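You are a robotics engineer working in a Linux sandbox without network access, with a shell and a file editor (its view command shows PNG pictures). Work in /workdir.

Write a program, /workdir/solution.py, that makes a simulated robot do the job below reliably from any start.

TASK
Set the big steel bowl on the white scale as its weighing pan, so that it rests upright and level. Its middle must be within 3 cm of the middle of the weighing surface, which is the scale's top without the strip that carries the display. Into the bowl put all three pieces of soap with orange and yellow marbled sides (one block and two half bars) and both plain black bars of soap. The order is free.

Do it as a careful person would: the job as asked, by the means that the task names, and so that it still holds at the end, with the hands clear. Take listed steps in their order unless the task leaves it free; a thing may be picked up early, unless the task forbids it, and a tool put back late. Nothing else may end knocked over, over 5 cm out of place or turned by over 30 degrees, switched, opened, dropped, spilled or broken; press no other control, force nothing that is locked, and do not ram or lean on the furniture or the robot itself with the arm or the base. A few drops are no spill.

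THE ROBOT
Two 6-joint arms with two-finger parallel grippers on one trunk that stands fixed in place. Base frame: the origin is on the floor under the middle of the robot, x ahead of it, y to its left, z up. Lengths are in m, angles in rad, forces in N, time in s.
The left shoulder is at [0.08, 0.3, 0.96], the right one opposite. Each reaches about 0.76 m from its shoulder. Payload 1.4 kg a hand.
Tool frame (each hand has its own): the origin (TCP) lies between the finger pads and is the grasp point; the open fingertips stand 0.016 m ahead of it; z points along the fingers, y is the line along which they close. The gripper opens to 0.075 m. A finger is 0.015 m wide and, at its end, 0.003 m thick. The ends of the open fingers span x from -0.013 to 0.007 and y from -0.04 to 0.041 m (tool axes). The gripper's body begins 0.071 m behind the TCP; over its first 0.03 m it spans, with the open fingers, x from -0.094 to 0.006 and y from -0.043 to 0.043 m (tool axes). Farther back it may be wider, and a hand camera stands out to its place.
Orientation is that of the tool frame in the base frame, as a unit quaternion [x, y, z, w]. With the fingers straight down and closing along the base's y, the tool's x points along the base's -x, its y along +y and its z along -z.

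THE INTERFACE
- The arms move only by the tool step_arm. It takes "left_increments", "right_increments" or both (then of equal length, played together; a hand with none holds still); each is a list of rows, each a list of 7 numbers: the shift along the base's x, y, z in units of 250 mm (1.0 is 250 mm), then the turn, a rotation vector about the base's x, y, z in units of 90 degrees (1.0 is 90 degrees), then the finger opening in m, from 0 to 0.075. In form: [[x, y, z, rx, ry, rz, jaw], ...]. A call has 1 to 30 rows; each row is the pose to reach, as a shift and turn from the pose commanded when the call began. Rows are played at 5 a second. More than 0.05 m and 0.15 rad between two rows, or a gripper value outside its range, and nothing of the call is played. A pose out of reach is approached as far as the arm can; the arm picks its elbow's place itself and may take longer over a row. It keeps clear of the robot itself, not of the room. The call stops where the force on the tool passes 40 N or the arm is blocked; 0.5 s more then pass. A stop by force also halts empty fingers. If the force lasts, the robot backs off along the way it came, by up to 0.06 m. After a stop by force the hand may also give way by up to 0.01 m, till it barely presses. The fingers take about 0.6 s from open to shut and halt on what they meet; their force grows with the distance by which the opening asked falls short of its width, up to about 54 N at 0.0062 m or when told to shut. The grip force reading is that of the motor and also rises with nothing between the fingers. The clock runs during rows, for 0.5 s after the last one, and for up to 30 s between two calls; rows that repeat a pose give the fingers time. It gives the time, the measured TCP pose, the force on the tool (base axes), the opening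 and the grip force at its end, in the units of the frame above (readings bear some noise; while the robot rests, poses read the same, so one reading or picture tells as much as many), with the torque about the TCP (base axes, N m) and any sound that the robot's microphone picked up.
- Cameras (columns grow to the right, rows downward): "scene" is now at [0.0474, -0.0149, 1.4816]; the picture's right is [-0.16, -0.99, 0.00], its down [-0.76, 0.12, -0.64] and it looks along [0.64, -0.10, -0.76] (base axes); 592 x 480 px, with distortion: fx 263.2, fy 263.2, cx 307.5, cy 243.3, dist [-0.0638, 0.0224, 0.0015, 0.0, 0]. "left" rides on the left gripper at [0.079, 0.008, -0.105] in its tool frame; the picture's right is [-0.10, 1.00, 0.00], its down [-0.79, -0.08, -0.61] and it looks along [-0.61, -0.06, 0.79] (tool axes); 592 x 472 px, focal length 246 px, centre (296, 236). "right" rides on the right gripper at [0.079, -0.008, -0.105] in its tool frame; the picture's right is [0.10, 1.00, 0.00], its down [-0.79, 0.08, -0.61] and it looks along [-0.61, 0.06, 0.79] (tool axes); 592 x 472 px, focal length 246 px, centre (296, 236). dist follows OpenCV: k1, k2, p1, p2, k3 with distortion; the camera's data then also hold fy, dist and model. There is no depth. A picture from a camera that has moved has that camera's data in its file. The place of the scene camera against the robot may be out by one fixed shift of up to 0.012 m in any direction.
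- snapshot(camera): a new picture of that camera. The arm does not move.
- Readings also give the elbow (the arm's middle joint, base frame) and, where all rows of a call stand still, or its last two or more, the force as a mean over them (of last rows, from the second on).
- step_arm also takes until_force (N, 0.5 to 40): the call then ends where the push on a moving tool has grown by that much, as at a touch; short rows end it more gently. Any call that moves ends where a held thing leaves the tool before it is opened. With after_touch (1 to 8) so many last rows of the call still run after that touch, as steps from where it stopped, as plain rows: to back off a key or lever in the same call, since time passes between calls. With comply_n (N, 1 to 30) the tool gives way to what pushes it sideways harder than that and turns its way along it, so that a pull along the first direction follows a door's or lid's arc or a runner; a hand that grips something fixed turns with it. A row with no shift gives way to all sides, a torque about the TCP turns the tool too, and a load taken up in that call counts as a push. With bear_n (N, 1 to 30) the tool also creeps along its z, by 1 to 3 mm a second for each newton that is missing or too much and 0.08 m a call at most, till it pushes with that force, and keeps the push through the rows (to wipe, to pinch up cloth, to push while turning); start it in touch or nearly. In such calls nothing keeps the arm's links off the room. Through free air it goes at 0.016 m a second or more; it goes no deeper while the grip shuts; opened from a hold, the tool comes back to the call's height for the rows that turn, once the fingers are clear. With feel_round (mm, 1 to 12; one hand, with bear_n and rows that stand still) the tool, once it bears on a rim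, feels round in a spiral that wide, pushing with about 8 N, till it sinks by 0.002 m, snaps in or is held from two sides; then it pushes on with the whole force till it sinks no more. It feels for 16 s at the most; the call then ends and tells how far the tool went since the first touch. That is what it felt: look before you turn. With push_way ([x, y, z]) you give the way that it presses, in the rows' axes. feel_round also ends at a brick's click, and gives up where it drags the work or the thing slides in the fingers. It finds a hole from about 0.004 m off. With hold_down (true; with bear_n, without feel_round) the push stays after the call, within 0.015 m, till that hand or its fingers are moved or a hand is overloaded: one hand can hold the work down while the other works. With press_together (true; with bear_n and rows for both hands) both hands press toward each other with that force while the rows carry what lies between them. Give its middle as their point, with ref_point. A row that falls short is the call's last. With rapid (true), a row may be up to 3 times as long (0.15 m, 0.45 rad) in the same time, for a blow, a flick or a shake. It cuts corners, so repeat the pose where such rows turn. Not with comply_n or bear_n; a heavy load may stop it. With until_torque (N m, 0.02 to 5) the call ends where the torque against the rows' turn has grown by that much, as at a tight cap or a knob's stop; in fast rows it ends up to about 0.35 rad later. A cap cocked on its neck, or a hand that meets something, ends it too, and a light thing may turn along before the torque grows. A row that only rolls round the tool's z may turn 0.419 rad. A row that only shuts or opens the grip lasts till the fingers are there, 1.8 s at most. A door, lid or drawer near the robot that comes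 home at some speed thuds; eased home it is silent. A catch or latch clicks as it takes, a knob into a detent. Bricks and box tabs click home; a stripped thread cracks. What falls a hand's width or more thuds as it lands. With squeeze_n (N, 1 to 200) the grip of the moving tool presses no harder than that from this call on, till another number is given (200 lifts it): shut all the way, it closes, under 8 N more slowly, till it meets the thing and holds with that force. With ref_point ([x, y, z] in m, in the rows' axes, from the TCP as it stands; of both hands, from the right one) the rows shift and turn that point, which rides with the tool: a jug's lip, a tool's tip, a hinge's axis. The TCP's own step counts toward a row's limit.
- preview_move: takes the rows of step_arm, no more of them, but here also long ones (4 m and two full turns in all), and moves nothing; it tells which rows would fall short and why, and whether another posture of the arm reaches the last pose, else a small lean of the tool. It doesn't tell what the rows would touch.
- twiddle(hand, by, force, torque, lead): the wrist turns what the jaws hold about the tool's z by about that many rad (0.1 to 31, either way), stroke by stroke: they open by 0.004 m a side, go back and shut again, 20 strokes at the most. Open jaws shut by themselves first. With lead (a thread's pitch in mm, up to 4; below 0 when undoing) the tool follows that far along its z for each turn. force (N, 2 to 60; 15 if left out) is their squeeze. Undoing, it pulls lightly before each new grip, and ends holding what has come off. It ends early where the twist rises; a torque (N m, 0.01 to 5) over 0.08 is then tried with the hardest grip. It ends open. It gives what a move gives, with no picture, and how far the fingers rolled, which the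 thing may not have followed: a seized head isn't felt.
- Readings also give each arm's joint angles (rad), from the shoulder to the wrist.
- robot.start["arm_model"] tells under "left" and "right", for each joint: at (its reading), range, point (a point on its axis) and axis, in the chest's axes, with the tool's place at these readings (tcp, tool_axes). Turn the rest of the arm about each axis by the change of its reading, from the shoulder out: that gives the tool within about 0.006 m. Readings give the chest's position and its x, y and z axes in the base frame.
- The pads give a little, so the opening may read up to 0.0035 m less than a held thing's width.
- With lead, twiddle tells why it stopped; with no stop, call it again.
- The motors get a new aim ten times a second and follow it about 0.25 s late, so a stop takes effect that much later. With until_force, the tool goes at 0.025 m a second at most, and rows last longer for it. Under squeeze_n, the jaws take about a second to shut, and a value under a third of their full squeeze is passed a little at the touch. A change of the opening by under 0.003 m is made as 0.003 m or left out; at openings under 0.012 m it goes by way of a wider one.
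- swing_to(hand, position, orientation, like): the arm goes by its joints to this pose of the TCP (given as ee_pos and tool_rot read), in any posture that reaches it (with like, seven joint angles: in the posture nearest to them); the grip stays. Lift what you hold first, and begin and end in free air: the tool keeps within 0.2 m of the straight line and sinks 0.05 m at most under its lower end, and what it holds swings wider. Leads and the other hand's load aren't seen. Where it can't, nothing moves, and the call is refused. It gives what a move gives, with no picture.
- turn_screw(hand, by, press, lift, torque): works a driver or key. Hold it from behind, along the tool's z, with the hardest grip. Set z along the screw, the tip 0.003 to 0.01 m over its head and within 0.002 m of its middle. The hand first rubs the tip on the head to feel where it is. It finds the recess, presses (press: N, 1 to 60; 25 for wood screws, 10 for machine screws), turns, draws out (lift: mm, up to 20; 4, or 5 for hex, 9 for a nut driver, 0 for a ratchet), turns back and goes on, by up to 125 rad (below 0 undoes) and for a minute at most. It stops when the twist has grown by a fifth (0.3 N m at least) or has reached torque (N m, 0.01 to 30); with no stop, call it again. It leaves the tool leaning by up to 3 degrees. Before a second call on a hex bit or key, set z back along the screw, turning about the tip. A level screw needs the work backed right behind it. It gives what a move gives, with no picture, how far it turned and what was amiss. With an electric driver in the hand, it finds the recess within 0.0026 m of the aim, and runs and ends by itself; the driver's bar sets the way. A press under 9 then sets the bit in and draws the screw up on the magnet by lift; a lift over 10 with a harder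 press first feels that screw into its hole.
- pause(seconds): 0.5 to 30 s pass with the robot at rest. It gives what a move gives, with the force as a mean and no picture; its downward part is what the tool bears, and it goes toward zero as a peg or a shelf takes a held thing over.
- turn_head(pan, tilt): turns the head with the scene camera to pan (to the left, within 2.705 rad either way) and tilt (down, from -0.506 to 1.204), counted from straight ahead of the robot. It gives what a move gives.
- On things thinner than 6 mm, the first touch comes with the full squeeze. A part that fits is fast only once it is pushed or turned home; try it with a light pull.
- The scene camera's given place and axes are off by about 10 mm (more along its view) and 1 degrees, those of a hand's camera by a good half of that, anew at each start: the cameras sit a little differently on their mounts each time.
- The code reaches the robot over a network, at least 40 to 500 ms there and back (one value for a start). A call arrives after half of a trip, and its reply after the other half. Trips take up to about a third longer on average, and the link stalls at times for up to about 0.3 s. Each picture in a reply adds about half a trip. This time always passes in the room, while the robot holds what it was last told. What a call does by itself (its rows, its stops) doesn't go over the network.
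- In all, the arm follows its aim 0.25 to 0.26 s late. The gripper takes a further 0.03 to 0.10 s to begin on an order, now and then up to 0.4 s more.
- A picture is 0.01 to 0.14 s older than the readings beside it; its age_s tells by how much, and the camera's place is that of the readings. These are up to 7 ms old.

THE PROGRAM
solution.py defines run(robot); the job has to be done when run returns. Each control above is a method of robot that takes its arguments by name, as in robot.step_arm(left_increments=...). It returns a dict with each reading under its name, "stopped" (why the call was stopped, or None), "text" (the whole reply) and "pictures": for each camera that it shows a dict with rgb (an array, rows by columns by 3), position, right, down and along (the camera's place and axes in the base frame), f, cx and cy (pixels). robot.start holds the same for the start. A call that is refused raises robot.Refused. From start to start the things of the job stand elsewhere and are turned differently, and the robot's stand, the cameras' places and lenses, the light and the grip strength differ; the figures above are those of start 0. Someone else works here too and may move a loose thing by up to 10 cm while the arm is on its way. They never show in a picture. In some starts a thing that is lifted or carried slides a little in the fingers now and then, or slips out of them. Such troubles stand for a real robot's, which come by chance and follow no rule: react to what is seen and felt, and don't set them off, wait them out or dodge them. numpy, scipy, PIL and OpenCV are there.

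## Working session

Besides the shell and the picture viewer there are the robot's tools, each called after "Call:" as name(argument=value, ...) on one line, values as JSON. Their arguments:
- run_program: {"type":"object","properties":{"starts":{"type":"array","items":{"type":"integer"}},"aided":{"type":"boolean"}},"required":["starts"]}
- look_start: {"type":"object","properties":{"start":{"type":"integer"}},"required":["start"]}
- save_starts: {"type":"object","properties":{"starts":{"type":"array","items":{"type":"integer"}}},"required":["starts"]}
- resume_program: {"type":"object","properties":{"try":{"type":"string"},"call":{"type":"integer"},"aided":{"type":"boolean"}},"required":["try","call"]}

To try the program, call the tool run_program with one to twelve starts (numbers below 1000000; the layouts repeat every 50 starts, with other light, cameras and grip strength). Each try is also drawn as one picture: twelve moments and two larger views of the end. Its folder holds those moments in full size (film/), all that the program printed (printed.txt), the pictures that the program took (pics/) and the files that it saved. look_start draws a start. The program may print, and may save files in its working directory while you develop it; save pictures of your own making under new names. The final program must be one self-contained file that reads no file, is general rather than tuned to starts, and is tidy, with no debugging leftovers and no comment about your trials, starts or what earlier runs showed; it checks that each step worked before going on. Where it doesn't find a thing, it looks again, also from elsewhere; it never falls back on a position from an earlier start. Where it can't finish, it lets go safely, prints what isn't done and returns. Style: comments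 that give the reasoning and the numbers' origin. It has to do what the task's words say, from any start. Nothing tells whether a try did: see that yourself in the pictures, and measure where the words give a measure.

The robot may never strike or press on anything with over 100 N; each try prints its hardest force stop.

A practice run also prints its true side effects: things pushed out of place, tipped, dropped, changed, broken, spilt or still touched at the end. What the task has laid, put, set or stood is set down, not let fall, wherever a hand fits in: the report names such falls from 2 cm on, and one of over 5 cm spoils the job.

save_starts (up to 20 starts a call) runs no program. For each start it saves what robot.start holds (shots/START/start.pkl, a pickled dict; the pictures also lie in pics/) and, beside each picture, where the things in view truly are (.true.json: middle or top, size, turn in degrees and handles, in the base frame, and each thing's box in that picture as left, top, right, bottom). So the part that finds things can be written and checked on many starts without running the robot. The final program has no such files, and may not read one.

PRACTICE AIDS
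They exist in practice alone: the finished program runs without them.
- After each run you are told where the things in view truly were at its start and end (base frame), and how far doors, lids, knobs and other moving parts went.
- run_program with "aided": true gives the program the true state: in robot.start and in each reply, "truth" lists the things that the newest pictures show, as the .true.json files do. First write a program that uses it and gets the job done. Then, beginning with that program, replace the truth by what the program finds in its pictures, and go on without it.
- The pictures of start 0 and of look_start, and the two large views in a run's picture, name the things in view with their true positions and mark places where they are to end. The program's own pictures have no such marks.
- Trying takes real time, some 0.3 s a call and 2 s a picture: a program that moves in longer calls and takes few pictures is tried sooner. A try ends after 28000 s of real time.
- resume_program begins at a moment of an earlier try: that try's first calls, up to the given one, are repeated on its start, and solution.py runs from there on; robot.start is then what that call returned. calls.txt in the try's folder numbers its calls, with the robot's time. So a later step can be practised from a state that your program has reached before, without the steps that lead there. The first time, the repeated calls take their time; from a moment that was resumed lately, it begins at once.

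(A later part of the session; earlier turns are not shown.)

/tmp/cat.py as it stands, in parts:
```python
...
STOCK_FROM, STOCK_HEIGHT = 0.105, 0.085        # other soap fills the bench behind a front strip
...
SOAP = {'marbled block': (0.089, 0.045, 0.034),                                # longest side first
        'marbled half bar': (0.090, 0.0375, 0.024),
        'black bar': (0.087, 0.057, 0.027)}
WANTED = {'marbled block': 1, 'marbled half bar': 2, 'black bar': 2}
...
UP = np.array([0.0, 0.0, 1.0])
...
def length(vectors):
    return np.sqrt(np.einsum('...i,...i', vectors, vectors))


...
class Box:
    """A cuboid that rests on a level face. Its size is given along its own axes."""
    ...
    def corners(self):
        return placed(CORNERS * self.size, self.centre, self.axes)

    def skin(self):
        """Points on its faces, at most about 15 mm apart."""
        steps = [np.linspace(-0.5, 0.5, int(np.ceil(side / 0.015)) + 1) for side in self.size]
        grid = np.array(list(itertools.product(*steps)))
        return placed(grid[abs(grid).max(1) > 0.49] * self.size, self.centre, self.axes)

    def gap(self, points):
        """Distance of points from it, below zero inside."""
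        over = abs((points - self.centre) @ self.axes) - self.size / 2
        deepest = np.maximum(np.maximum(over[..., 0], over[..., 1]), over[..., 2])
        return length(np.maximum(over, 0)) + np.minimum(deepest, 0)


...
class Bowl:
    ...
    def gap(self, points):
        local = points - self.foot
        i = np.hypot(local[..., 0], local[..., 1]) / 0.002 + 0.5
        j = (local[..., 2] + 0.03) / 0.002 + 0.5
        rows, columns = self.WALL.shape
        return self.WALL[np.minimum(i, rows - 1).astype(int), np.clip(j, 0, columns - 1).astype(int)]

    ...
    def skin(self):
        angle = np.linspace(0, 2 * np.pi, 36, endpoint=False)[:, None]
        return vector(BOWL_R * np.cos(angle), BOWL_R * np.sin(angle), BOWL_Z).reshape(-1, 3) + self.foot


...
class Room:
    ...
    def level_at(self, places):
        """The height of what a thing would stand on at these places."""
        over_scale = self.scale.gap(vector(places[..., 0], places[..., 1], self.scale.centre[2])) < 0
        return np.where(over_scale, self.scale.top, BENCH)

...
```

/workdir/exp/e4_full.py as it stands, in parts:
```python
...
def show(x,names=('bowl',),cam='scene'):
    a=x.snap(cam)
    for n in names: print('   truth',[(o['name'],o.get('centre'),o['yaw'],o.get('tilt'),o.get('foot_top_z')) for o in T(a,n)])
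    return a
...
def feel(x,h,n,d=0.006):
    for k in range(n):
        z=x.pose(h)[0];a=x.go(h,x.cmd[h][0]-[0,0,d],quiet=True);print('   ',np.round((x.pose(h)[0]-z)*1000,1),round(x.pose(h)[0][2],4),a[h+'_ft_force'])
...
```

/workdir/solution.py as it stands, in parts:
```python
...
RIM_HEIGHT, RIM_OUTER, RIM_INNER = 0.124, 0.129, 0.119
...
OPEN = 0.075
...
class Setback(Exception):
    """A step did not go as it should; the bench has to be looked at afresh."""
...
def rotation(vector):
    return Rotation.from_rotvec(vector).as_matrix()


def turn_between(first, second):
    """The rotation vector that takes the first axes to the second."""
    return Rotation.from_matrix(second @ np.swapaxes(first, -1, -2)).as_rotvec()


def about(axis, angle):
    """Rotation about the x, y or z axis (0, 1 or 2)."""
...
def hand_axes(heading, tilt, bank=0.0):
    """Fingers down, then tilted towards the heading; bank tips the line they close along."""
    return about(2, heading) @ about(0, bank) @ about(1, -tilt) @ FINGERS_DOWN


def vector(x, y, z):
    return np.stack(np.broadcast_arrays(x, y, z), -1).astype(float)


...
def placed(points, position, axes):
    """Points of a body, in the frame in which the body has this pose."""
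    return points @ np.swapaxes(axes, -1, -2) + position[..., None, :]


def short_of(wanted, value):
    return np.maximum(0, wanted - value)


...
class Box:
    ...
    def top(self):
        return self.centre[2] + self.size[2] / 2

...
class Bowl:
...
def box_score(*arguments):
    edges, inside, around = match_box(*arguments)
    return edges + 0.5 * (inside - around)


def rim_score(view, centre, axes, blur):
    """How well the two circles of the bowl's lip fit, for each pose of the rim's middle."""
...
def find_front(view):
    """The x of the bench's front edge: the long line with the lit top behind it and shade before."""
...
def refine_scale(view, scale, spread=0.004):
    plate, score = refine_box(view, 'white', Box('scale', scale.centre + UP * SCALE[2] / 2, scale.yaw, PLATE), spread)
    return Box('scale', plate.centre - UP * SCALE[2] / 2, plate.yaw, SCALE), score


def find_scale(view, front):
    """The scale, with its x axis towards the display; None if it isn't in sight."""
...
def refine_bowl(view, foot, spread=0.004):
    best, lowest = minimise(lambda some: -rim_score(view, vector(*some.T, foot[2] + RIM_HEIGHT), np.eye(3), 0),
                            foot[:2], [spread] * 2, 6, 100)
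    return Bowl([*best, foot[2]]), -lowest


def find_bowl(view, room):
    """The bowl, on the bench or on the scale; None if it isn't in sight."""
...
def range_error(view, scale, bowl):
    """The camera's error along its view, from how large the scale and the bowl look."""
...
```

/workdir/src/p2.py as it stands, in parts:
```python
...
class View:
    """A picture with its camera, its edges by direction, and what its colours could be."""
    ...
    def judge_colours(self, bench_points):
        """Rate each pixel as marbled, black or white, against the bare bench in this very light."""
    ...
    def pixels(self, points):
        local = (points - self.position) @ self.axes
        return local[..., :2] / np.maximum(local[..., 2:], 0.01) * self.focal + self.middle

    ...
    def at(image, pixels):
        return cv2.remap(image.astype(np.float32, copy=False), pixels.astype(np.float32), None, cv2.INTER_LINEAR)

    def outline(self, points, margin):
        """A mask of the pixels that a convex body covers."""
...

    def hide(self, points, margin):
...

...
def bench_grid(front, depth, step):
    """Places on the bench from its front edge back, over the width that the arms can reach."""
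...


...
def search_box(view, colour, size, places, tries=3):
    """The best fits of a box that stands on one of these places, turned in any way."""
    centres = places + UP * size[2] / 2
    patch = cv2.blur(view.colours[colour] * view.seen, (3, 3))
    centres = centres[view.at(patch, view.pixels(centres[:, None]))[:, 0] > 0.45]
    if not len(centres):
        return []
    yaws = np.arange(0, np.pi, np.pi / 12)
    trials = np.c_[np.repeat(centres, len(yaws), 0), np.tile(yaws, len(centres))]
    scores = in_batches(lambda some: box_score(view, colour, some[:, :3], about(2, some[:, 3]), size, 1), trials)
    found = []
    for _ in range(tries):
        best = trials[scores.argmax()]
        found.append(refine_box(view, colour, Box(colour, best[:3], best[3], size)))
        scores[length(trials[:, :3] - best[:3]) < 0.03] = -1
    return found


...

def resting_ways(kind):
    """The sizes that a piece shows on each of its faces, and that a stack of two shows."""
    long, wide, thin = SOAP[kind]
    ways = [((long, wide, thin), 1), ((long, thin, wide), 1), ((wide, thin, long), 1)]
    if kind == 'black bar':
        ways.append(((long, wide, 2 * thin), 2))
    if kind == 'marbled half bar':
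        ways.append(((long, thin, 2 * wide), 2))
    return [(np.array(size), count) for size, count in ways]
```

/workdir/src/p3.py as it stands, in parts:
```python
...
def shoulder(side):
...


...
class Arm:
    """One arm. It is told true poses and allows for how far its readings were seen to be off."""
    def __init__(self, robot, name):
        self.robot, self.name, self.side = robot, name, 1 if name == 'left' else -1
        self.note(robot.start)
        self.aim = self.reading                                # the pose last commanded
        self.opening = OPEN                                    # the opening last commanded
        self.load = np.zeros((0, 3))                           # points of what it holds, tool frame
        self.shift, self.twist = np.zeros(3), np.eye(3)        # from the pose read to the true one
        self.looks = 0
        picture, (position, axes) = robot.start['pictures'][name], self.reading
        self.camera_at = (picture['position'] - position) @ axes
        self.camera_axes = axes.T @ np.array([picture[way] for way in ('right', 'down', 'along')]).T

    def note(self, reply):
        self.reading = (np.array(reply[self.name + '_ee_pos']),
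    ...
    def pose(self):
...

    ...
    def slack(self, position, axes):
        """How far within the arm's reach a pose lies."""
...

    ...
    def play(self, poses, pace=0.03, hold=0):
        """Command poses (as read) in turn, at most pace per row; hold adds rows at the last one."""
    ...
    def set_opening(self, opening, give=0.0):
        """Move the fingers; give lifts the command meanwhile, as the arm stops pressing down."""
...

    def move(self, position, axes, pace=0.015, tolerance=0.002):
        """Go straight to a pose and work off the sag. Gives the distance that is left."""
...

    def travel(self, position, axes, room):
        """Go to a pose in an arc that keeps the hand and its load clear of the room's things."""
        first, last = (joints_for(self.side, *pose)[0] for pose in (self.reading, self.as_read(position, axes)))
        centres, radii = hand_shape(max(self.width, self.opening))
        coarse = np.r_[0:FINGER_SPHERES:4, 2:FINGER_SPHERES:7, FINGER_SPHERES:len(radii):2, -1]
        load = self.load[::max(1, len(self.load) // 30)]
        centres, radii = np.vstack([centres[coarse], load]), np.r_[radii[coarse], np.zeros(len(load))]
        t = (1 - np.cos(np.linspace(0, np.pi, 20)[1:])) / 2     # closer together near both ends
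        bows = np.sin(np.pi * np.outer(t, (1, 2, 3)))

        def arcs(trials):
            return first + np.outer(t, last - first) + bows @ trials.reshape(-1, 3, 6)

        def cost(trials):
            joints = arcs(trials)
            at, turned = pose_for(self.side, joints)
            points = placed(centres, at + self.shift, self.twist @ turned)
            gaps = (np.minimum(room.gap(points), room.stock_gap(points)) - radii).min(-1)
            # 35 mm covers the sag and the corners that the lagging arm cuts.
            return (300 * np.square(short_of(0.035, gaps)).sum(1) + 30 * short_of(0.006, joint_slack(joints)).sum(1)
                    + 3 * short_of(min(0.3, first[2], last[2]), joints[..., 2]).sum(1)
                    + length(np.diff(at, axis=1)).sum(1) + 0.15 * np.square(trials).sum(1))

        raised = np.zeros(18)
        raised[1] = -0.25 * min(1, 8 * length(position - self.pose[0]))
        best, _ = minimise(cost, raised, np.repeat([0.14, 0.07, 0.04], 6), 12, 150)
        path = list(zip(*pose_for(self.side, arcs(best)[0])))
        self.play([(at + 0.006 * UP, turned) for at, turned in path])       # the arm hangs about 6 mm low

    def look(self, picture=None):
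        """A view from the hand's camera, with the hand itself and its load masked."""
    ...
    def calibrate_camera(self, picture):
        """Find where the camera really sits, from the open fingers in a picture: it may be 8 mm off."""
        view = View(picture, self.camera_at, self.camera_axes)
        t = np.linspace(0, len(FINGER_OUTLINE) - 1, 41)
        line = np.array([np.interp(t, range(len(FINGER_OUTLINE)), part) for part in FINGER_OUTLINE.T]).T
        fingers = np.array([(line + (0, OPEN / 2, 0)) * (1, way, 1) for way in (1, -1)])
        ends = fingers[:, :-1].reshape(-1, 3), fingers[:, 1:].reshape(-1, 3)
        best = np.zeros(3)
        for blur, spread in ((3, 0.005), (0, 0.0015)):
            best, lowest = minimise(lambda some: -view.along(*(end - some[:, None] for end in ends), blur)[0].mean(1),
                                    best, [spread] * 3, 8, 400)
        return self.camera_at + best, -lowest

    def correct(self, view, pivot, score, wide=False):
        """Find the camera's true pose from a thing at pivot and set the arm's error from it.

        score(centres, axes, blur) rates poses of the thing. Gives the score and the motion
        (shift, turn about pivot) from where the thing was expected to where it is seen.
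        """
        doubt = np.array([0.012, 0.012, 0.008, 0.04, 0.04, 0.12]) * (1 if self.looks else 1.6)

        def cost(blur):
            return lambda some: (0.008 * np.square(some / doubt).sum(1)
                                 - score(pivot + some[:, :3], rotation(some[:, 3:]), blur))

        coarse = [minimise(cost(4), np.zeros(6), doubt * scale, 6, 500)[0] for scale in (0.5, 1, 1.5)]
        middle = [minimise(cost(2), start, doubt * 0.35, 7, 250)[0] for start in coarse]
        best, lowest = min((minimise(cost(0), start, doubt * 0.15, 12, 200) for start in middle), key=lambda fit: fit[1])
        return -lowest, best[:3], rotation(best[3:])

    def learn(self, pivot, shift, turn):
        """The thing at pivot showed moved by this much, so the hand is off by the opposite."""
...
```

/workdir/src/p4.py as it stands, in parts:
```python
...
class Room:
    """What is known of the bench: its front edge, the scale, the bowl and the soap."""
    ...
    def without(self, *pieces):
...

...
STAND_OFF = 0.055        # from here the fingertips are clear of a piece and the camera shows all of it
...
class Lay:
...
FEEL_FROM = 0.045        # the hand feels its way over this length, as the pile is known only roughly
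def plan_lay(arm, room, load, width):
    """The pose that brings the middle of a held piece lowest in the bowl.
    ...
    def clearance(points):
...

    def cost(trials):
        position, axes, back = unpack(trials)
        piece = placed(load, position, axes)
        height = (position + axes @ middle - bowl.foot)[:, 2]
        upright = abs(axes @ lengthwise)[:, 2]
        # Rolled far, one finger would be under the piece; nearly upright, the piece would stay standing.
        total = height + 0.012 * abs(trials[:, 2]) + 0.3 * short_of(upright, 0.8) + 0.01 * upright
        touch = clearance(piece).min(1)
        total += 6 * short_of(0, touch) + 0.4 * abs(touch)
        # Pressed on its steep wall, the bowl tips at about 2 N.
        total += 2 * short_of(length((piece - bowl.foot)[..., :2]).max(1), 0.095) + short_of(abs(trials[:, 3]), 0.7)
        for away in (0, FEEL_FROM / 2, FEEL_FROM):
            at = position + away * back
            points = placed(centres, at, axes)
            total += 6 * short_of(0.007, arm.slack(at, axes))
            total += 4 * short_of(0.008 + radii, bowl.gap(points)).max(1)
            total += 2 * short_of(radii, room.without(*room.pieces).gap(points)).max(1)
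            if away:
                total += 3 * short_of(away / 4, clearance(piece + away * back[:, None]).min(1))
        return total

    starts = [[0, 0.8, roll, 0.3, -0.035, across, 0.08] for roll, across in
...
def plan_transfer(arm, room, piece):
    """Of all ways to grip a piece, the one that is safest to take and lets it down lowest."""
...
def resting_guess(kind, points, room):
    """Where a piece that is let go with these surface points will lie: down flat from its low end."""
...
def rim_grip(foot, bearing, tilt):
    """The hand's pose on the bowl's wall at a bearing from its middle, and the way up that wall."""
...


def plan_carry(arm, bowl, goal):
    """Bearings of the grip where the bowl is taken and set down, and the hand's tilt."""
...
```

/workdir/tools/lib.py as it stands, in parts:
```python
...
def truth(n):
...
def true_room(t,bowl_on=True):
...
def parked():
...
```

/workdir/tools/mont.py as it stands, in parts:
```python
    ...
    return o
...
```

View /workdir/view/a.png

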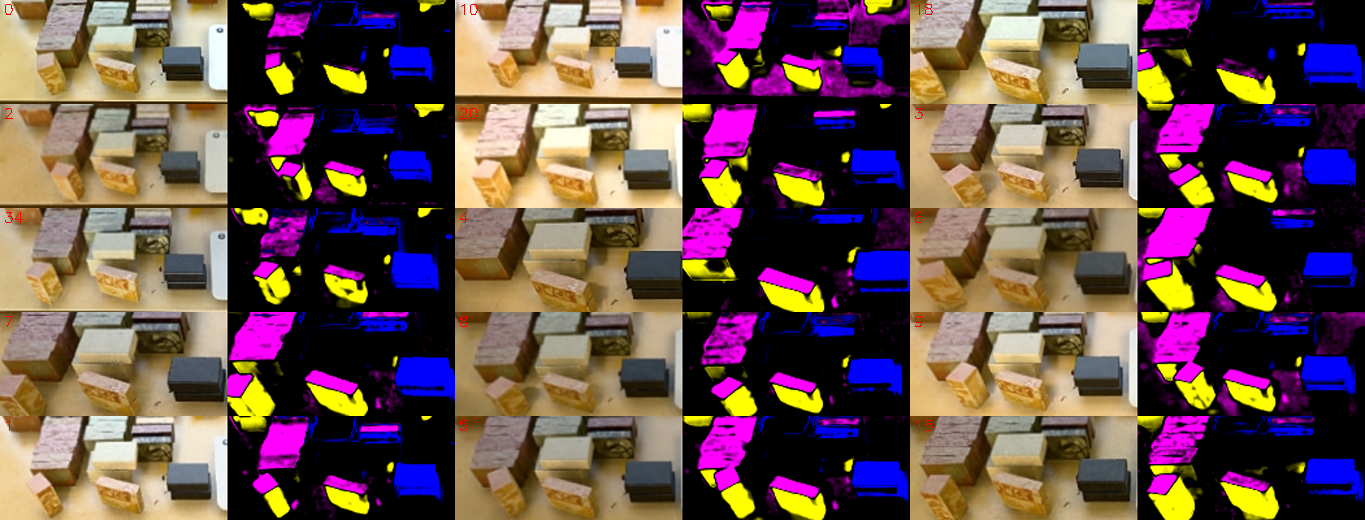

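```bash
cd /workdir && python - <<'EOF'
s=open('src/p2.py').read()
a=s.index("def resting_ways(kind):")
s=s[:a]+'''def resting_ways(kind):
    """How a piece may rest, alone or stacked on its like: the size that shows, the count, and a
    discount on its score for the ways that it would seldom come to."""
    long, wide, thin = SOAP[kind]
    return {'marbled block': [((wide, thin, long), 1, 0), ((long, wide, thin), 1, 0.03), ((long, thin, wide), 1, 0.05)],
            'marbled half bar': [((long, thin, 2 * wide), 2, 0), ((long, thin, wide), 1, 0),
                                 ((long, wide, thin), 1, 0.02), ((wide, thin, long), 1, 0.15)],
            'black bar': [((long, wide, 2 * thin), 2, 0), ((long, wide, thin), 1, 0),
                          ((long, thin, wide), 1, 0.05), ((wide, thin, long), 1, 0.1)]}[kind]


def colour_of(kind):
    return kind.split()[0]


def find_pieces(view, room, missing):
    """The set of boxes that best explains the picture, with no more of a kind than are missing."""
    places = bench_grid(room.front + 0.005, 0.26, 0.006)
    places[:, 2] = room.level_at(places)
    fits = []
    for kind in missing:
        for size, count, discount in resting_ways(kind):
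            if count <= missing[kind]:
                for box, score in search_box(view, colour_of(kind), np.array(size), places, 5):
                    # True fits score 0.6 to 0.95. Soap in the stock reaches 0.65, hence the doubt there.
                    doubt = np.clip(box.centre[0] - room.front - STOCK_FROM, 0, 0.1) * 1.5
                    worth = (score - discount - doubt - 0.53) * count
                    if worth > 0:
                        fits.append((worth, kind, count, box, view.outline(box.corners(), 0)))
    fits = sorted(fits, key=lambda fit: -fit[0])[:40]
    clash = [[(a[4] & b[4]).sum() > 0.35 * min(a[4].sum(), b[4].sum()) or a[3].gap(b[3].centre) < 0.005
              for a in fits] for b in fits]

    def best_set(chosen, left):
        options = [(sum(fits[i][0] for i in chosen), chosen)]
        for i in range(chosen[-1] + 1 if chosen else 0, len(fits)):
            _, kind, count = fits[i][:3]
            if count <= left[kind] and not any(clash[i][j] for j in chosen):
                options.append(best_set(chosen + [i], {**left, kind: left[kind] - count}))
        return max(options)

    return [Box(kind, box.centre + UP * box.size[2] * ((level + 0.5) / count - 0.5), box.yaw, box.size / (1, 1, count))
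            for _, kind, count, box, _ in (fits[i] for i in best_set([], missing)[1]) for level in range(count)]


'''
s=s.replace("centres[view.at(patch, view.pixels(centres[:, None]))[:, 0] > 0.45]","centres[view.at(patch, view.pixels(centres[:, None]))[:, 0] > 0.3]")
s=s.replace("    patch = cv2.blur(view.colours[colour] * view.seen, (3, 3))","    patch = cv2.blur(view.colours[colour] * view.seen, (7, 7))")
open('src/p2.py','w').write(s)
EOF
cat > /tmp/t7.py <<'EOF'
exec(open('/workdir/tools/lib.py').read())
D=pickle.load(open('/tmp/parked.pkl','rb'))
for n,p,pos,room,F in D:
    t0=time.time()
    v=View(p,pos);v.judge_colours(bench_grid(room.front+0.02,0.06,0.02));v.hide(room.bowl.skin(),2)
    P=find_pieces(v,room,dict(WANTED));tr=true_room(truth(n),False);off=room.pan-tr.pan
    print(n,round(time.time()-t0,1),len(P),end=' ')
    for b in P:
        t=min((q for q in tr.pieces if q.kind==b.kind),key=lambda q:length(q.centre+off-b.centre))
        print(b.kind[-8:],((b.centre-t.centre-off)*1000).round(),round((np.degrees(b.yaw-t.yaw)+90)%180-90),end=' | ')
    print()
EOF
python /tmp/t7.py
```

```text
0 1.7 5 lack bar [5. 2. 0.] 4 | lack bar [ 1. -4.  0.] 4 | half bar [ 2. -2. -0.] 0 | half bar [ 1. -3.  0.] 0 | ed block [ 3. -5.  0.] -78 | 
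10 1.6 5 half bar [ 4. -2. -0.] -4 | half bar [ 3. -3.  0.] -4 | lack bar [6. 3. 0.] 4 | lack bar [ 2. -3.  0.] 4 | ed block [ 8. -4.  0.] 2 | 
18 1.7 5 half bar [ 0.  5. -0.] 0 | half bar [-1.  4.  0.] 0 | lack bar [5. 5. 0.] 4 | lack bar [ 1. -1.  0.] 4 | ed block [ 5. 12.  0.] 12 | 
2 1.6 5 lack bar [ 4. -0.  0.] 4 | lack bar [ 0. -6.  0.] 4 | half bar [ 1. -3. -0.] 1 | half bar [ 0. -4.  0.] 1 | ed block [ 2. -6.  0.] -5 | 
20 1.6 5 lack bar [2. 2. 0.] 4 | lack bar [-2. -4.  0.] 4 | half bar [-5. -3. -0.] 1 | half bar [-6. -4.  0.] 1 | ed block [ -7. -10.   0.] 3 | 
3 1.6 5 lack bar [7. 0. 0.] 4 | lack bar [ 3. -6.  0.] 4 | half bar [ 4. -2. -0.] 0 | half bar [ 3. -3.  0.] 0 | ed block [ 8. -2.  0.] -6 | 
34 1.8 5 lack bar [6. 1. 0.] 1 | lack bar [ 2. -5.  0.] 1 | half bar [ 2. -3. -0.] -1 | half bar [ 1. -4.  0.] -1 | ed block [ 3. -5.  0.] 3 | 
4 1.6 5 half bar [-0. -1. -0.] 1 | half bar [-1. -2.  0.] 1 | lack bar [  4. -13.   0.] 0 | lack bar [ -0. -19.   0.] 0 | ed block [-0. -2.  0.] 2 | 
6 1.5 5 half bar [ 1. -0. -0.] 0 | half bar [ 0. -1.  0.] 0 | lack bar [4. 3. 0.] 0 | lack bar [-0. -3.  0.] 0 | ed block [2. 1. 0.] 13 | 
7 1.5 5 lack bar [2. 1. 0.] 1 | lack bar [-2. -5.  0.] 1 | half bar [ 0. -2. -0.] -2 | half bar [-1. -3.  0.] -2 | ed block [ 2. -3.  0.] 0 | 
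8 1.4 5 half bar [-3. -5. -0.] -1 | half bar [-4. -6.  0.] -1 | lack bar [  2. -14.   0.] -1 | lack bar [ -2. -20.   0.] -1 | ed block [-3. -6.  0.] 4 | 
9 1.5 5 half bar [ 0.  2. -0.] 0 | half bar [-1.  1.  0.] 0 | lack bar [5. 4. 0.] 4 | lack bar [ 1. -2.  0.] 4 | ed block [1. 4. 0.] 4 | 
1 1.5 5 lack bar [ 1. -0.  0.] 0 | lack bar [-3. -6.  0.] 0 | half bar [-3. -5. -0.] -1 | half bar [-4. -6.  0.] -1 | ed block [ -2. -11.   0.] -10 | 
5 1.7 5 lack bar [ 2. -2.  0.] 2 | lack bar [-2. -8.  0.] 2 | half bar [-4. -7. -0.] -1 | half bar [-5. -8.  0.] -1 | ed block [ -4. -11.   0.] 2 | 
15 1.7 5 lack bar [6. 2. 0.] 1 | lack bar [ 2. -4.  0.] 1 | half bar [ 0. -0. -0.] -1 | half bar [-1. -1.  0.] -1 | ed block [ 0. -1.  0.] 2 | 
```

```bash
cd /workdir && python - <<'EOF'
s=open('src/p3.py').read()
s=s.replace("""        self.camera_axes = axes.T @ np.array([picture[way] for way in ('right', 'down', 'along')]).T
""","""        self.camera_axes = axes.T @ np.array([picture[way] for way in ('right', 'down', 'along')]).T
        self.calibrate_camera(picture)
""")
s=s.replace("""        self.load = np.zeros((0, 3))                           # points of what it holds, tool frame
""","""        self.load = np.zeros((0, 3))                           # points of what it holds, tool frame
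        self.held_width = 0.0
""")
s=s.replace("""        return self.camera_at + best, -lowest
""","""        if -lowest > 0.3:                                      # the fingers score 0.4 to 0.65
            self.camera_at = self.camera_at + best
""")
s=s.replace("def correct(self, view, pivot, score, wide=False):","def locate(self, pivot, score):")
s=s.replace('''"""Find the camera's true pose from a thing at pivot and set the arm's error from it.

        score(centres, axes, blur) rates poses of the thing. Gives the score and the motion
        (shift, turn about pivot) from where the thing was expected to where it is seen.
        """''','''"""Fit a thing that is expected at pivot to the hand's view, in all six degrees of freedom.

        score(centres, turns, blur) rates poses of the thing. Gives the score and the motion
        (shift, turn about pivot) from where the thing was expected to where it shows.
        """''')
s=s.replace('''    def travel(self, position, axes, room):''','''    def feel(self, way, distance):
        """Step along a way till the hand stops following. Tells whether it met anything.

        The force readings drown in the joints' friction, but a light touch halts the soft arm.
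        """
        step, gone = 0.005, [0.0]
        start = self.reading[0]
        while gone[-1] < distance:
            self.play([(self.aim[0] + step * way, self.aim[1])])
            gone.append((self.reading[0] - start) @ way)
            # Friction may swallow the first two steps. After that a free hand makes 90 % of each.
            if len(gone) > 4 and gone[-1] - gone[-3] < 1.1 * step:
                return True
        return False

    def take(self, points, least, most):
        """Shut the fingers on a thing, given by its points, and check its width between them."""
        self.set_opening(0)
        if not least < self.width < most:
            raise Setback('the fingers shut to %.0f mm' % (1000 * self.width))
        position, axes = self.pose
        self.load, self.held_width = (points - position) @ axes, self.width

    def let_go(self, opening, give=0.0):
        self.load = self.load[:0]
        self.set_opening(opening, give)

    def travel(self, position, axes, room):''')
open('src/p3.py','w').write(s)

s=open('src/p4.py').read()
s=s.replace("""        for away in (0, FEEL_FROM / 2, FEEL_FROM):
            at = position + away * back
            points = placed(centres, at, axes)
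            total += 6 * short_of(0.007, arm.slack(at, axes))
            total += 4 * short_of(0.008 + radii, bowl.gap(points)).max(1)
            total += 2 * short_of(radii, room.without(*room.pieces).gap(points)).max(1)
            if away:
                total += 3 * short_of(away / 4, clearance(piece + away * back[:, None]).min(1))
        return total
""","""        for away in (0, FEEL_FROM / 2, FEEL_FROM, 0.085, 0.13):
            at = position + away * back
            points = placed(centres, at, axes)
            total += 6 * short_of(0.007, arm.slack(at, axes))
            total += 4 * short_of(0.008 + radii, bowl.gap(points)).max(1)
            if away < FEEL_FROM:
                total += 2 * short_of(radii, room.without(*room.pieces).gap(points)).max(1)
            if away:
                moved = piece + away * back[:, None]
                gaps = np.min([bowl.gap(moved)] + [other.gap(moved) for other in room.pile], 0)
                total += 3 * short_of(min(away / 4, 0.015), gaps.min(1))
        return total
""")
open('src/p4.py','w').write(s)
EOF
cat > src/p5.py <<'EOF'
# ------------------------------------------------------------------------------------- job

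class Job:
    def __init__(self, robot):
        self.robot = robot
        self.arms = self.left, self.right = Arm(robot, 'left'), Arm(robot, 'right')
        self.room = Room(None, None, None)
        self.camera_shift = None                               # the head camera's error along its view

    @property
    def missing(self):
        """How many pieces of each kind are not in the bowl yet."""
        counts = {kind: WANTED[kind] - sum(piece.kind == kind for piece in self.room.pile) for kind in WANTED}
        return {kind: count for kind, count in counts.items() if count}

    @staticmethod
    def parking(arm):
        """Beside the bench's work area and out of the head camera's view."""
        return vector(0.25, 0.5 * arm.side, 1.1), hand_axes(0.7 * arm.side, 0.6)

    def raise_arms(self):
        """The hands begin low before the bench, so they rise before they go sideways."""
        for arm in self.arms:
            x, y, _ = arm.reading[0]
            arm.play([(vector(x - 0.04, y, 1.02), hand_axes(0, 0.3)), (vector(x - 0.03, y, 1.12), hand_axes(0, 0.7)),
                      self.parking(arm)])

    def park(self):
        for arm in self.arms:
            if length(arm.pose[0] - self.parking(arm)[0]) > 0.07:
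                arm.travel(*self.parking(arm), self.room)

    # ---------------------------------------------------------------------------- looking

    def judged(self, view):
        view.judge_colours(bench_grid(self.room.front + 0.02, 0.06, 0.02))
        return view

    def head_view(self):
        view = View(self.robot.snapshot(camera='scene')['pictures']['scene'])
        if self.camera_shift is not None:
            view.position = view.position + self.camera_shift
        return view

    def find_station(self, view):
        """Find the bench's edge, the scale and the bowl. Tells whether all of them show."""
        room = self.room
        room.front = room.front or find_front(view)
        if room.front is None:
            return False
        self.judged(view)
        bowl = find_bowl(view, room) if room.scale else None
        if bowl:
            view.hide(bowl.skin(), 2)
        scale, score = refine_scale(view, room.scale) if room.scale else (None, 0)
        if score < 0.55:
            scale = find_scale(view, room.front)
        if scale is None:
            return False
        room.scale = scale
        view.seen[3:-3, 3:-3] = 1
        bowl = find_bowl(view, room)
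        if bowl is None:
            return False
        room.bowl = bowl
        if self.camera_shift is None:
            self.camera_shift = range_error(view, scale, bowl)
            view.position = view.position + self.camera_shift
            room.front, room.scale = find_front(view), refine_scale(view, scale)[0]
            room.bowl = refine_bowl(view, bowl.foot, 0.008)[0]
        return True

    def survey(self):
        """Look over the bench with the hands out of the way."""
        self.park()
        for pan, tilt in ((0, 0.9), (0.3, 0.8), (-0.3, 0.8), (0, 1.1)):
            self.robot.turn_head(pan=pan, tilt=tilt)
            view = self.head_view()
            if self.find_station(view):
                view.hide(self.room.bowl.skin(), 2)
                self.room.pieces = find_pieces(view, self.room, self.missing)
                if len(self.room.pieces) == sum(self.missing.values()):
                    return
        if self.room.bowl is None:
            raise Setback('the scale and the bowl are not in sight')

    def sight_bowl(self, arm):
        """Set the arm's error from the bowl's rim. Gives how far off the hand was."""
        view, centre = arm.look(), self.room.bowl.foot + UP * RIM_HEIGHT
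        score, shift, turn = arm.locate(centre, lambda centres, turns, blur: rim_score(view, centres, turns, blur))
        if score < 0.2:
            raise Setback('the bowl is not where it was')
        before = arm.pose[0]
        arm.learn(centre, shift, rotation(np.cross(UP, turn[:, 2])))       # a circle shows no yaw
        return length(arm.pose[0] - before)

    def sight_piece(self, arm, piece):
        """Set the arm's error and the piece's place from a close view. Gives how far off the hand was."""
        view = self.judged(arm.look())
        quarters = (0, 1) if piece.size[2] == piece.size.max() else (0,)    # from afar, an upright piece looks square
        fits = []
        for yaw in piece.yaw + np.pi / 2 * np.array(quarters):
            fits.append((*arm.locate(piece.centre, lambda centres, turns, blur: box_score(
                view, colour_of(piece.kind), centres, turns @ about(2, yaw), piece.size, blur)), yaw))
        score, shift, turn, yaw = max(fits, key=lambda fit: fit[0])
        if score < 0.5:
            raise Setback('the %s is not where it was' % piece.kind)
        # The tilt is the hand's and the yaw the piece's. Of the shift the hand gets what is usual for it.
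        tilt = rotation(np.cross(UP, turn[:, 2]))
        usual = 0.012 if arm.looks else 0.03
        moved = shift * (1, 1, 0) * max(0, 1 - usual / (length(shift[:2]) + 1e-9))
        turned = yaw + turn_between(tilt, turn)[2] - piece.yaw
        before = arm.pose[0]
        piece.centre, piece.yaw = piece.centre + moved, piece.yaw + turned
        arm.learn(piece.centre, shift - moved, tilt)
        return length(arm.pose[0] - before - moved) + 0.03 * abs(turned)

    # --------------------------------------------------------------------------- the bowl

    def bowl_goal(self):
        """The pan's middle. If that is at the end of the left arm's reach, up to 14 mm nearer."""
        far = length((self.room.pan - shoulder(1))[:2])
        return self.room.pan - (np.clip(0.3 * (far - 0.62), 0, 0.014), 0, 0)

    def bowl_is_set(self):
        """Within 22 mm of the middle: 3 cm are allowed, and the pictures may be some millimetres out."""
        return length(self.room.bowl.foot - self.room.pan) < 0.022

    def set_bowl(self):
        arm, room = self.right, self.room
        take, put, tilt = plan_carry(arm, room.bowl, self.bowl_goal())
        position, axes, up = rim_grip(room.bowl.foot, take, tilt)
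        arm.set_opening(OPEN)
        arm.travel(position + 0.08 * up, axes, room)
        for _ in range(3):
            arm.move(position + 0.08 * up, axes)
            if self.sight_bowl(arm) < 0.005:
                break
        arm.move(position + 0.04 * up, axes)
        arm.move(position, axes)
        unloaded = (arm.aim[0] - arm.reading[0]) * UP
        arm.take(room.bowl.skin(), 0.004, 0.03)
        lift = UP * (room.pan[2] - room.bowl.foot[2] + 0.03)
        arm.move(position + lift, axes, 0.01, 0.005)
        position, axes, up = rim_grip(self.bowl_goal(), put, tilt)
        arm.move(position + 0.03 * UP, axes, 0.015, 0.003)
        arm.feel(-UP, 0.045)
        arm.play([(arm.aim[0] * (1, 1, 0) + arm.reading[0] * UP + unloaded, arm.aim[1])], 0.008)
        room.bowl = Bowl(self.bowl_goal())
        arm.let_go(0.045)
        arm.play([(arm.aim[0] + 0.09 * up, arm.aim[1])], 0.015)

    # --------------------------------------------------------------------------- the soap

    def next_piece(self):
        """The top piece of the first kind that is wanted: the block, which would fall farthest
        if it toppled, needs the empty bowl, and the flat black bars lie best on top."""
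        if not self.room.pieces:
            raise Setback('no more soap is in sight')
        return min(self.room.pieces, key=lambda piece: (list(WANTED).index(piece.kind), -piece.top))

    def pick(self, arm, piece):
        room = self.room
        grip = plan_transfer(arm, room, piece)
        arm.set_opening(OPEN)
        arm.travel(grip.position + STAND_OFF * grip.back, grip.axes, room)
        for _ in range(4):
            arm.move(grip.position + STAND_OFF * grip.back, grip.axes)
            centre, yaw = piece.centre, piece.yaw
            off = self.sight_piece(arm, piece)
            if length(piece.centre - centre) > 0.008 or abs(piece.yaw - yaw) > 0.2:
                grip = plan_transfer(arm, room, piece)
                arm.travel(grip.position + STAND_OFF * grip.back, grip.axes, room)
                continue
            turn = about(2, piece.yaw - yaw)
            grip.position, grip.axes = piece.centre + turn @ (grip.position - centre), turn @ grip.axes
            grip.back = turn @ grip.back
            if off < 0.005:
                break
        arm.set_opening(grip.opening)
        arm.move(grip.position + STAND_OFF / 2 * grip.back, grip.axes)
        arm.move(grip.position, grip.axes, 0.01)
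        arm.take(piece.skin(), grip.width - 0.009, grip.width + 0.007)
        self.room = room.without(piece)
        arm.move(grip.position + STAND_OFF * grip.back + 0.004 * UP, grip.axes, 0.01, 0.006)
        return grip

    def lay(self, arm, kind):
        room = self.room
        lay = plan_lay(arm, room, arm.load, arm.held_width)
        lowest = placed(arm.load, lay.position, lay.axes)[:, 2].min()
        above = lay.position + lay.back * (room.bowl.foot[2] + RIM_HEIGHT + 0.02 - lowest) / lay.back[2]
        arm.travel(above, lay.axes, room)
        for _ in range(2):
            arm.move(above, lay.axes, tolerance=0.004)
            if self.sight_bowl(arm) < 0.006:
                break
        arm.move(lay.position + (FEEL_FROM + 0.02) * lay.back, lay.axes)
        arm.play([(arm.aim[0] - 0.02 * lay.back, arm.aim[1])], 0.01)
        touched = arm.feel(-lay.back, FEEL_FROM + 0.015)
        room.pile.append(resting_guess(kind, placed(arm.load, *arm.pose), room))
        arm.let_go(arm.held_width + 0.018, 0.008 if touched else 0)
        arm.move(above, lay.axes, 0.01, 0.01)

    def transfer(self):
        piece = self.next_piece()
        self.pick(self.left, piece)
        self.lay(self.left, piece.kind)

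    def recover(self):
        for arm in self.arms:
            if length(arm.pose[0] - self.parking(arm)[0]) > 0.07:
                if len(arm.load):
                    arm.feel(-UP, 0.2)
                arm.let_go(max(arm.opening, arm.width + 0.02))
                arm.play([(arm.aim[0] + 0.06 * UP, arm.aim[1])], 0.015)


def run(robot):
    job = Job(robot)
    job.raise_arms()
    for _ in range(14):
        try:
            job.survey()
            if not job.bowl_is_set():
                job.set_bowl()
            elif job.missing:
                job.transfer()
            else:
                print('The bowl stands on the scale with all five pieces of soap in it.')
                return
        except Setback as setback:
            print('Looking again, because %s.' % setback)
            job.recover()
    job.park()
    print('Not done.')
EOF
cat > dev/harness.py <<'EOF'


# ---- development harness (not part of the final program)
import pickle, time as _time, traceback as _tb
np.set_printoptions(precision=3, suppress=True, linewidth=200)
LOG = []; ST = dict(calls=0, truth=None, t=0)
def P(*a):
    print('[%d|%.0f]' % (ST['calls'], ST['t']), *a, file=DBG); DBG.flush()
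DBG = open('debug.txt', 'w')
def mm(v): return np.round(np.array(v) * 1000).astype(int)
def dg(v): return np.round(np.degrees(v), 1)
class Spy:
    def __init__(s, r): s.r = r; s.start = r.start; s.Refused = r.Refused; ST['truth'] = r.start.get('truth')
    def __getattr__(s, name):
        def call(**k):
            a = getattr(s.r, name)(**k); ST['calls'] += 1; ST['t'] = a.get('time', ST['t'])
            if name == 'snapshot':
                ST['truth'] = a.get('truth'); ST['pic'] = list(a['pictures'].values())[0]
            extra = [l for l in a['text'].split('\n') if name != 'snapshot' and l.strip() and not any(k in l for k in ('ee_pos','tool_rot','ft_force','wrist_torque','gripper_width','grasp_force','joint angles','elbow','chest','head pan','joints allow','time:'))]
            if extra or a.get('stopped'): P('   !!', a.get('stopped'), extra)
            return a
        return call
def tru(*names):
    return [(o['name'][:14], mm(o.get('centre', o.get('top'))).tolist(), o.get('yaw'), o.get('tilt')) for o in ST['truth'] or [] if any(n in o['name'] for n in names)]
def wrap(owner, name, before=None, after=None):
    f = getattr(owner, name) if owner else globals()[name]
    def g(*a, **k):
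        c = before(*a, **k) if before else None
        r = f(*a, **k)
        if after: after(r, c, *a, **k)
        return r
    if owner: setattr(owner, name, g)
    else: globals()[name] = g
def pose_txt(p, R):
    z = R[:, 2]; return 'p%s head %.0f tilt %.0f bank %.0f' % (mm(p), np.degrees(np.arctan2(-R[1, 0] + z[1], -R[0, 0] + z[0])), np.degrees(np.arccos(-z[2])), np.degrees(np.arcsin(R[2, 1])))
import copy
def _survey(r, c, j):
    R = j.room
    P('SURVEY pan', mm(R.pan), 'bowl-pan', mm(R.bowl.foot - R.pan), 'yaw', dg(R.scale.yaw), [(p.kind[-8:], mm(p.centre - R.pan * (1, 1, 0)).tolist(), int(np.degrees(p.yaw) % 180), int(p.size[2] * 1000)) for p in R.pieces])
    if ST['truth']: P('   truth', tru('bowl', 'pan', 'marbled', 'tar'))
    LOG.append(dict(what='survey', pic=ST['pic'], truth=ST['truth'], room=copy.deepcopy(R), shift=j.camera_shift, call=ST['calls']))
wrap(Job, 'survey', after=_survey)
def _look(v, c, arm, *a):
    ST['look'] = dict(pic=ST['pic'], truth=ST['truth'], position=v.position, axes=v.axes, seen=np.packbits(v.seen > 0), pose=arm.pose, reading=arm.reading, looks=arm.looks, call=ST['calls'], fits=[], load=arm.load, width=arm.width)
wrap(Arm, 'look', after=_look)
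def _loc(r, c, arm, pivot, score):
    P('   fit %.2f' % r[0], mm(r[1]), dg(Rotation.from_matrix(r[2]).as_rotvec())); ST['look']['fits'].append((pivot, *r))
wrap(Arm, 'locate', after=_loc)
def _pre(j, arm, piece=None): return copy.deepcopy((j.room, piece))
def _sight(name):
    f = getattr(Job, name)
    def g(j, arm, *a):
        c = copy.deepcopy((j.room, a[0] if a else None))
        try:
            r = f(j, arm, *a); P('  ', name, 'off', mm(r) if np.ndim(r) == 0 else r, 'hand err', mm(arm.shift), dg(Rotation.from_matrix(arm.twist).as_rotvec())); return r
        finally: LOG.append(dict(ST['look'], what=name, room=c[0], piece=c[1], arm=arm.name))
    setattr(Job, name, g)
_sight('sight_bowl'); _sight('sight_piece')
wrap(None, 'plan_transfer', after=lambda g, c, arm, room, piece, *a: P('GRIP', piece.kind, 'rel', mm(g.position - piece.centre), pose_txt(g.position, g.axes), 'w', mm(g.width), 'back', g.back, 'cost %.3f' % g.cost))
wrap(Job, 'lay', before=lambda *a: ST.update(lay=1), after=lambda *a: ST.update(lay=0))
def _lay(l, c, arm, room, load, *a):
    if len(arm.load): P('LAY', pose_txt(l.position - room.bowl.foot, l.axes), 'mid', mm(l.position + l.axes @ load.mean(0) - room.bowl.foot), 'back', l.back, 'cost %.3f' % l.cost); ST['layplan'] = l
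wrap(None, 'plan_lay', after=_lay)
wrap(None, 'plan_carry', after=lambda r, c, *a: P('CARRY', dg(r)))
def _move(r, c, arm, p, R, *a, **k):
    if r > 0.004: P('   move miss', mm(p - arm.pose[0]), 'lead', mm(arm.aim[0] - arm.reading[0]), 'slack', mm(arm.slack(p, R)))
wrap(Arm, 'move', after=_move)
def _play(r, c, arm, *a, **k):
    if 'trace' in ST: ST['trace'].append(arm.reading[0])
wrap(Arm, 'play', after=_play)
def _feel(r, c, arm, way, *a, **k):
    T = np.array(ST.pop('trace')); P('   feel', r, np.round(np.diff(T @ way) * 1000, 1).tolist(), 'at', mm(arm.pose[0]), 'side', mm((T[-1] - T[0]) - way * ((T[-1] - T[0]) @ way)))
    if ST.get('lay'): P('   above plan', mm(arm.pose[0] - ST['layplan'].position))
wrap(Arm, 'feel', before=lambda arm, *a, **k: ST.update(trace=[arm.reading[0]]), after=_feel)
def peek(arm, label):
    if PEEK:
        arm.robot.snapshot(camera=arm.name); LOG.append(dict(what='peek', label=label, pic=ST['pic'], truth=ST['truth'], pose=arm.pose, call=ST['calls'], load=arm.load, camera=(arm.camera_at, arm.camera_axes), width=arm.width))
        if ST['truth']:
            near = sorted(tru('marbled', 'tar') if arm.name == 'left' else tru('bowl'), key=lambda o: length(np.array(o[1]) / 1000 - arm.pose[0]))[:1]
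            P('   peek', label, near, 'believed mid', mm(arm.pose[0] + arm.pose[1] @ arm.load.mean(0)) if len(arm.load) else '')
wrap(Arm, 'take', before=lambda arm, *a: peek(arm, 'before'), after=lambda r, c, arm, *a: (P('   took', mm(arm.width)), peek(arm, 'took')))
wrap(Arm, 'let_go', before=lambda arm, *a: peek(arm, 'release'), after=lambda r, c, arm, *a: peek(arm, 'released'))
wrap(Job, 'recover', before=lambda *a: P('SETBACK', _tb.format_exc().strip().split('\n')[-1]))
_run = run
def run(robot):
    global PEEK
    PEEK = bool(robot.start.get('truth')); t0 = _time.process_time()
    try: _run(Spy(robot))
    finally:
        P('END cpu %.0f' % (_time.process_time() - t0))
        for e in LOG:
            for k in ('room', 'piece'):
                if e.get(k) is not None: e[k] = flat(e[k])
        pickle.dump(LOG, open('log.pkl', 'wb'))
def flat(o):
    if isinstance(o, (Room, Box, Bowl)): return {'_c': type(o).__name__, **{k: flat(v) for k, v in o.__dict__.items()}}
    return [flat(x) for x in o] if isinstance(o, list) else o
EOF
cat > mk.sh <<'EOF'
#!/bin/bash
cd /workdir; if [ "$1" = final ]; then cat src/p[1-5].py > solution.py; else cat src/p[1-5].py dev/harness.py > solution.py; fi; python -c "import ast;ast.parse(open('solution.py').read())" && wc -l solution.py
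EOF
chmod +x mk.sh; ./mk.sh
```

```text
1264 solution.py
```

Call:
run_program(starts=[5], aided=true)

```text
start 5: the program ran to its end; ended at 345 s after 208 calls; force stops 0; side effects: none; picture: runs/013_start5/film.png
truly, at the start (base frame, m): steel mixing bowl middle [0.54, -0.31, 0.922], turned -90.0 degrees; kitchen scale pan top [0.512, -0.08, 0.878], turned 90.0 degrees; marbled soap half bar middle [0.446, 0.21, 0.916], turned -90.0 degrees; marbled soap half bar middle [0.445, 0.209, 0.879], turned -90.0 degrees; marbled soap bar middle [0.453, 0.327, 0.904], turned 93.0 degrees; tar soap bar middle [0.49, 0.067, 0.9], turned -90.0 degrees; tar soap bar middle [0.486, 0.061, 0.873], turned -90.0 degrees; clay soap bar middle [0.508, 0.364, 0.893], turned -90.0 degrees; plain soap bar middle [0.527, 0.241, 0.873], turned -90.0 degrees; plain soap bar middle [0.527, 0.24, 0.9], turned -90.0 degrees; clay soap bar middle [0.53, 0.364, 0.893], turned -90.0 degrees; plain soap bar middle [0.529, 0.223, 0.929], turned -90.0 degrees; rose soap bar middle [0.552, 0.365, 0.893], turned -90.0 degrees; rose soap bar middle [0.572, 0.364, 0.892], turned -90.0 degrees; sage soap bar middle [0.595, 0.26, 0.893], turned -90.0 degrees; rose soap bar middle [0.595, 0.364, 0.892], turned -90.0 degrees
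truly, at the end (base frame, m): steel mixing bowl middle [0.504, -0.153, 0.94], turned -97.0 degrees; marbled soap half bar middle [0.446, 0.21, 0.916], turned -90.0 degrees; marbled soap half bar middle [0.445, 0.209, 0.879], turned -90.0 degrees; marbled soap bar middle [0.453, 0.327, 0.904], turned 93.0 degrees; tar soap bar middle [0.49, 0.067, 0.9], turned -90.0 degrees; tar soap bar middle [0.486, 0.061, 0.873], turned -90.0 degrees; clay soap bar middle [0.508, 0.364, 0.893], turned -90.0 degrees; clay soap bar middle [0.53, 0.364, 0.893], turned -90.0 degrees; rose soap bar middle [0.552, 0.365, 0.893], turned -90.0 degrees; rose soap bar middle [0.572, 0.364, 0.892], turned -90.0 degrees; rose soap bar middle [0.595, 0.364, 0.892], turned -90.0 degrees; plain soap bar middle [0.529, 0.223, 0.929], turned -90.0 degrees; plain soap bar middle [0.527, 0.24, 0.9], turned -90.0 degrees; plain soap bar middle [0.527, 0.241, 0.873], turned -90.0 degrees
truly, parts that move: kitchen scale tare button slides from 0 (shut) to 2 (open) mm: -0 at the start, -0 to -0 on the way, -0 at the end; press ram slides from 0 (shut) to 38 (open) mm: -0 at the start, -0 to -0 on the way, -0 at the end; press lever turns from 0 (shut) to 90 (open) degrees: -0 at the start, -0 to -0 on the way, -0 at the end
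Looking again, because the bowl is not where it was.
Looking again, because the bowl is not where it was.
Looking again, because the bowl is not where it was.
Looking again, because the bowl is not where it was.
Looking again, because the bowl is not where it was.
Looking again, because the bowl is not where it was.
Looking again, because the bowl is not where it was.
Looking again, because the bowl is not where it was.
Looking again, because the bowl is not where it was.
Looking again, because the bowl is not where it was.
Looking again, because the bowl is not where it was.
Looking again, because the bowl is not where it was.
Looking again, because the bowl is not where it was.
Not done.
```

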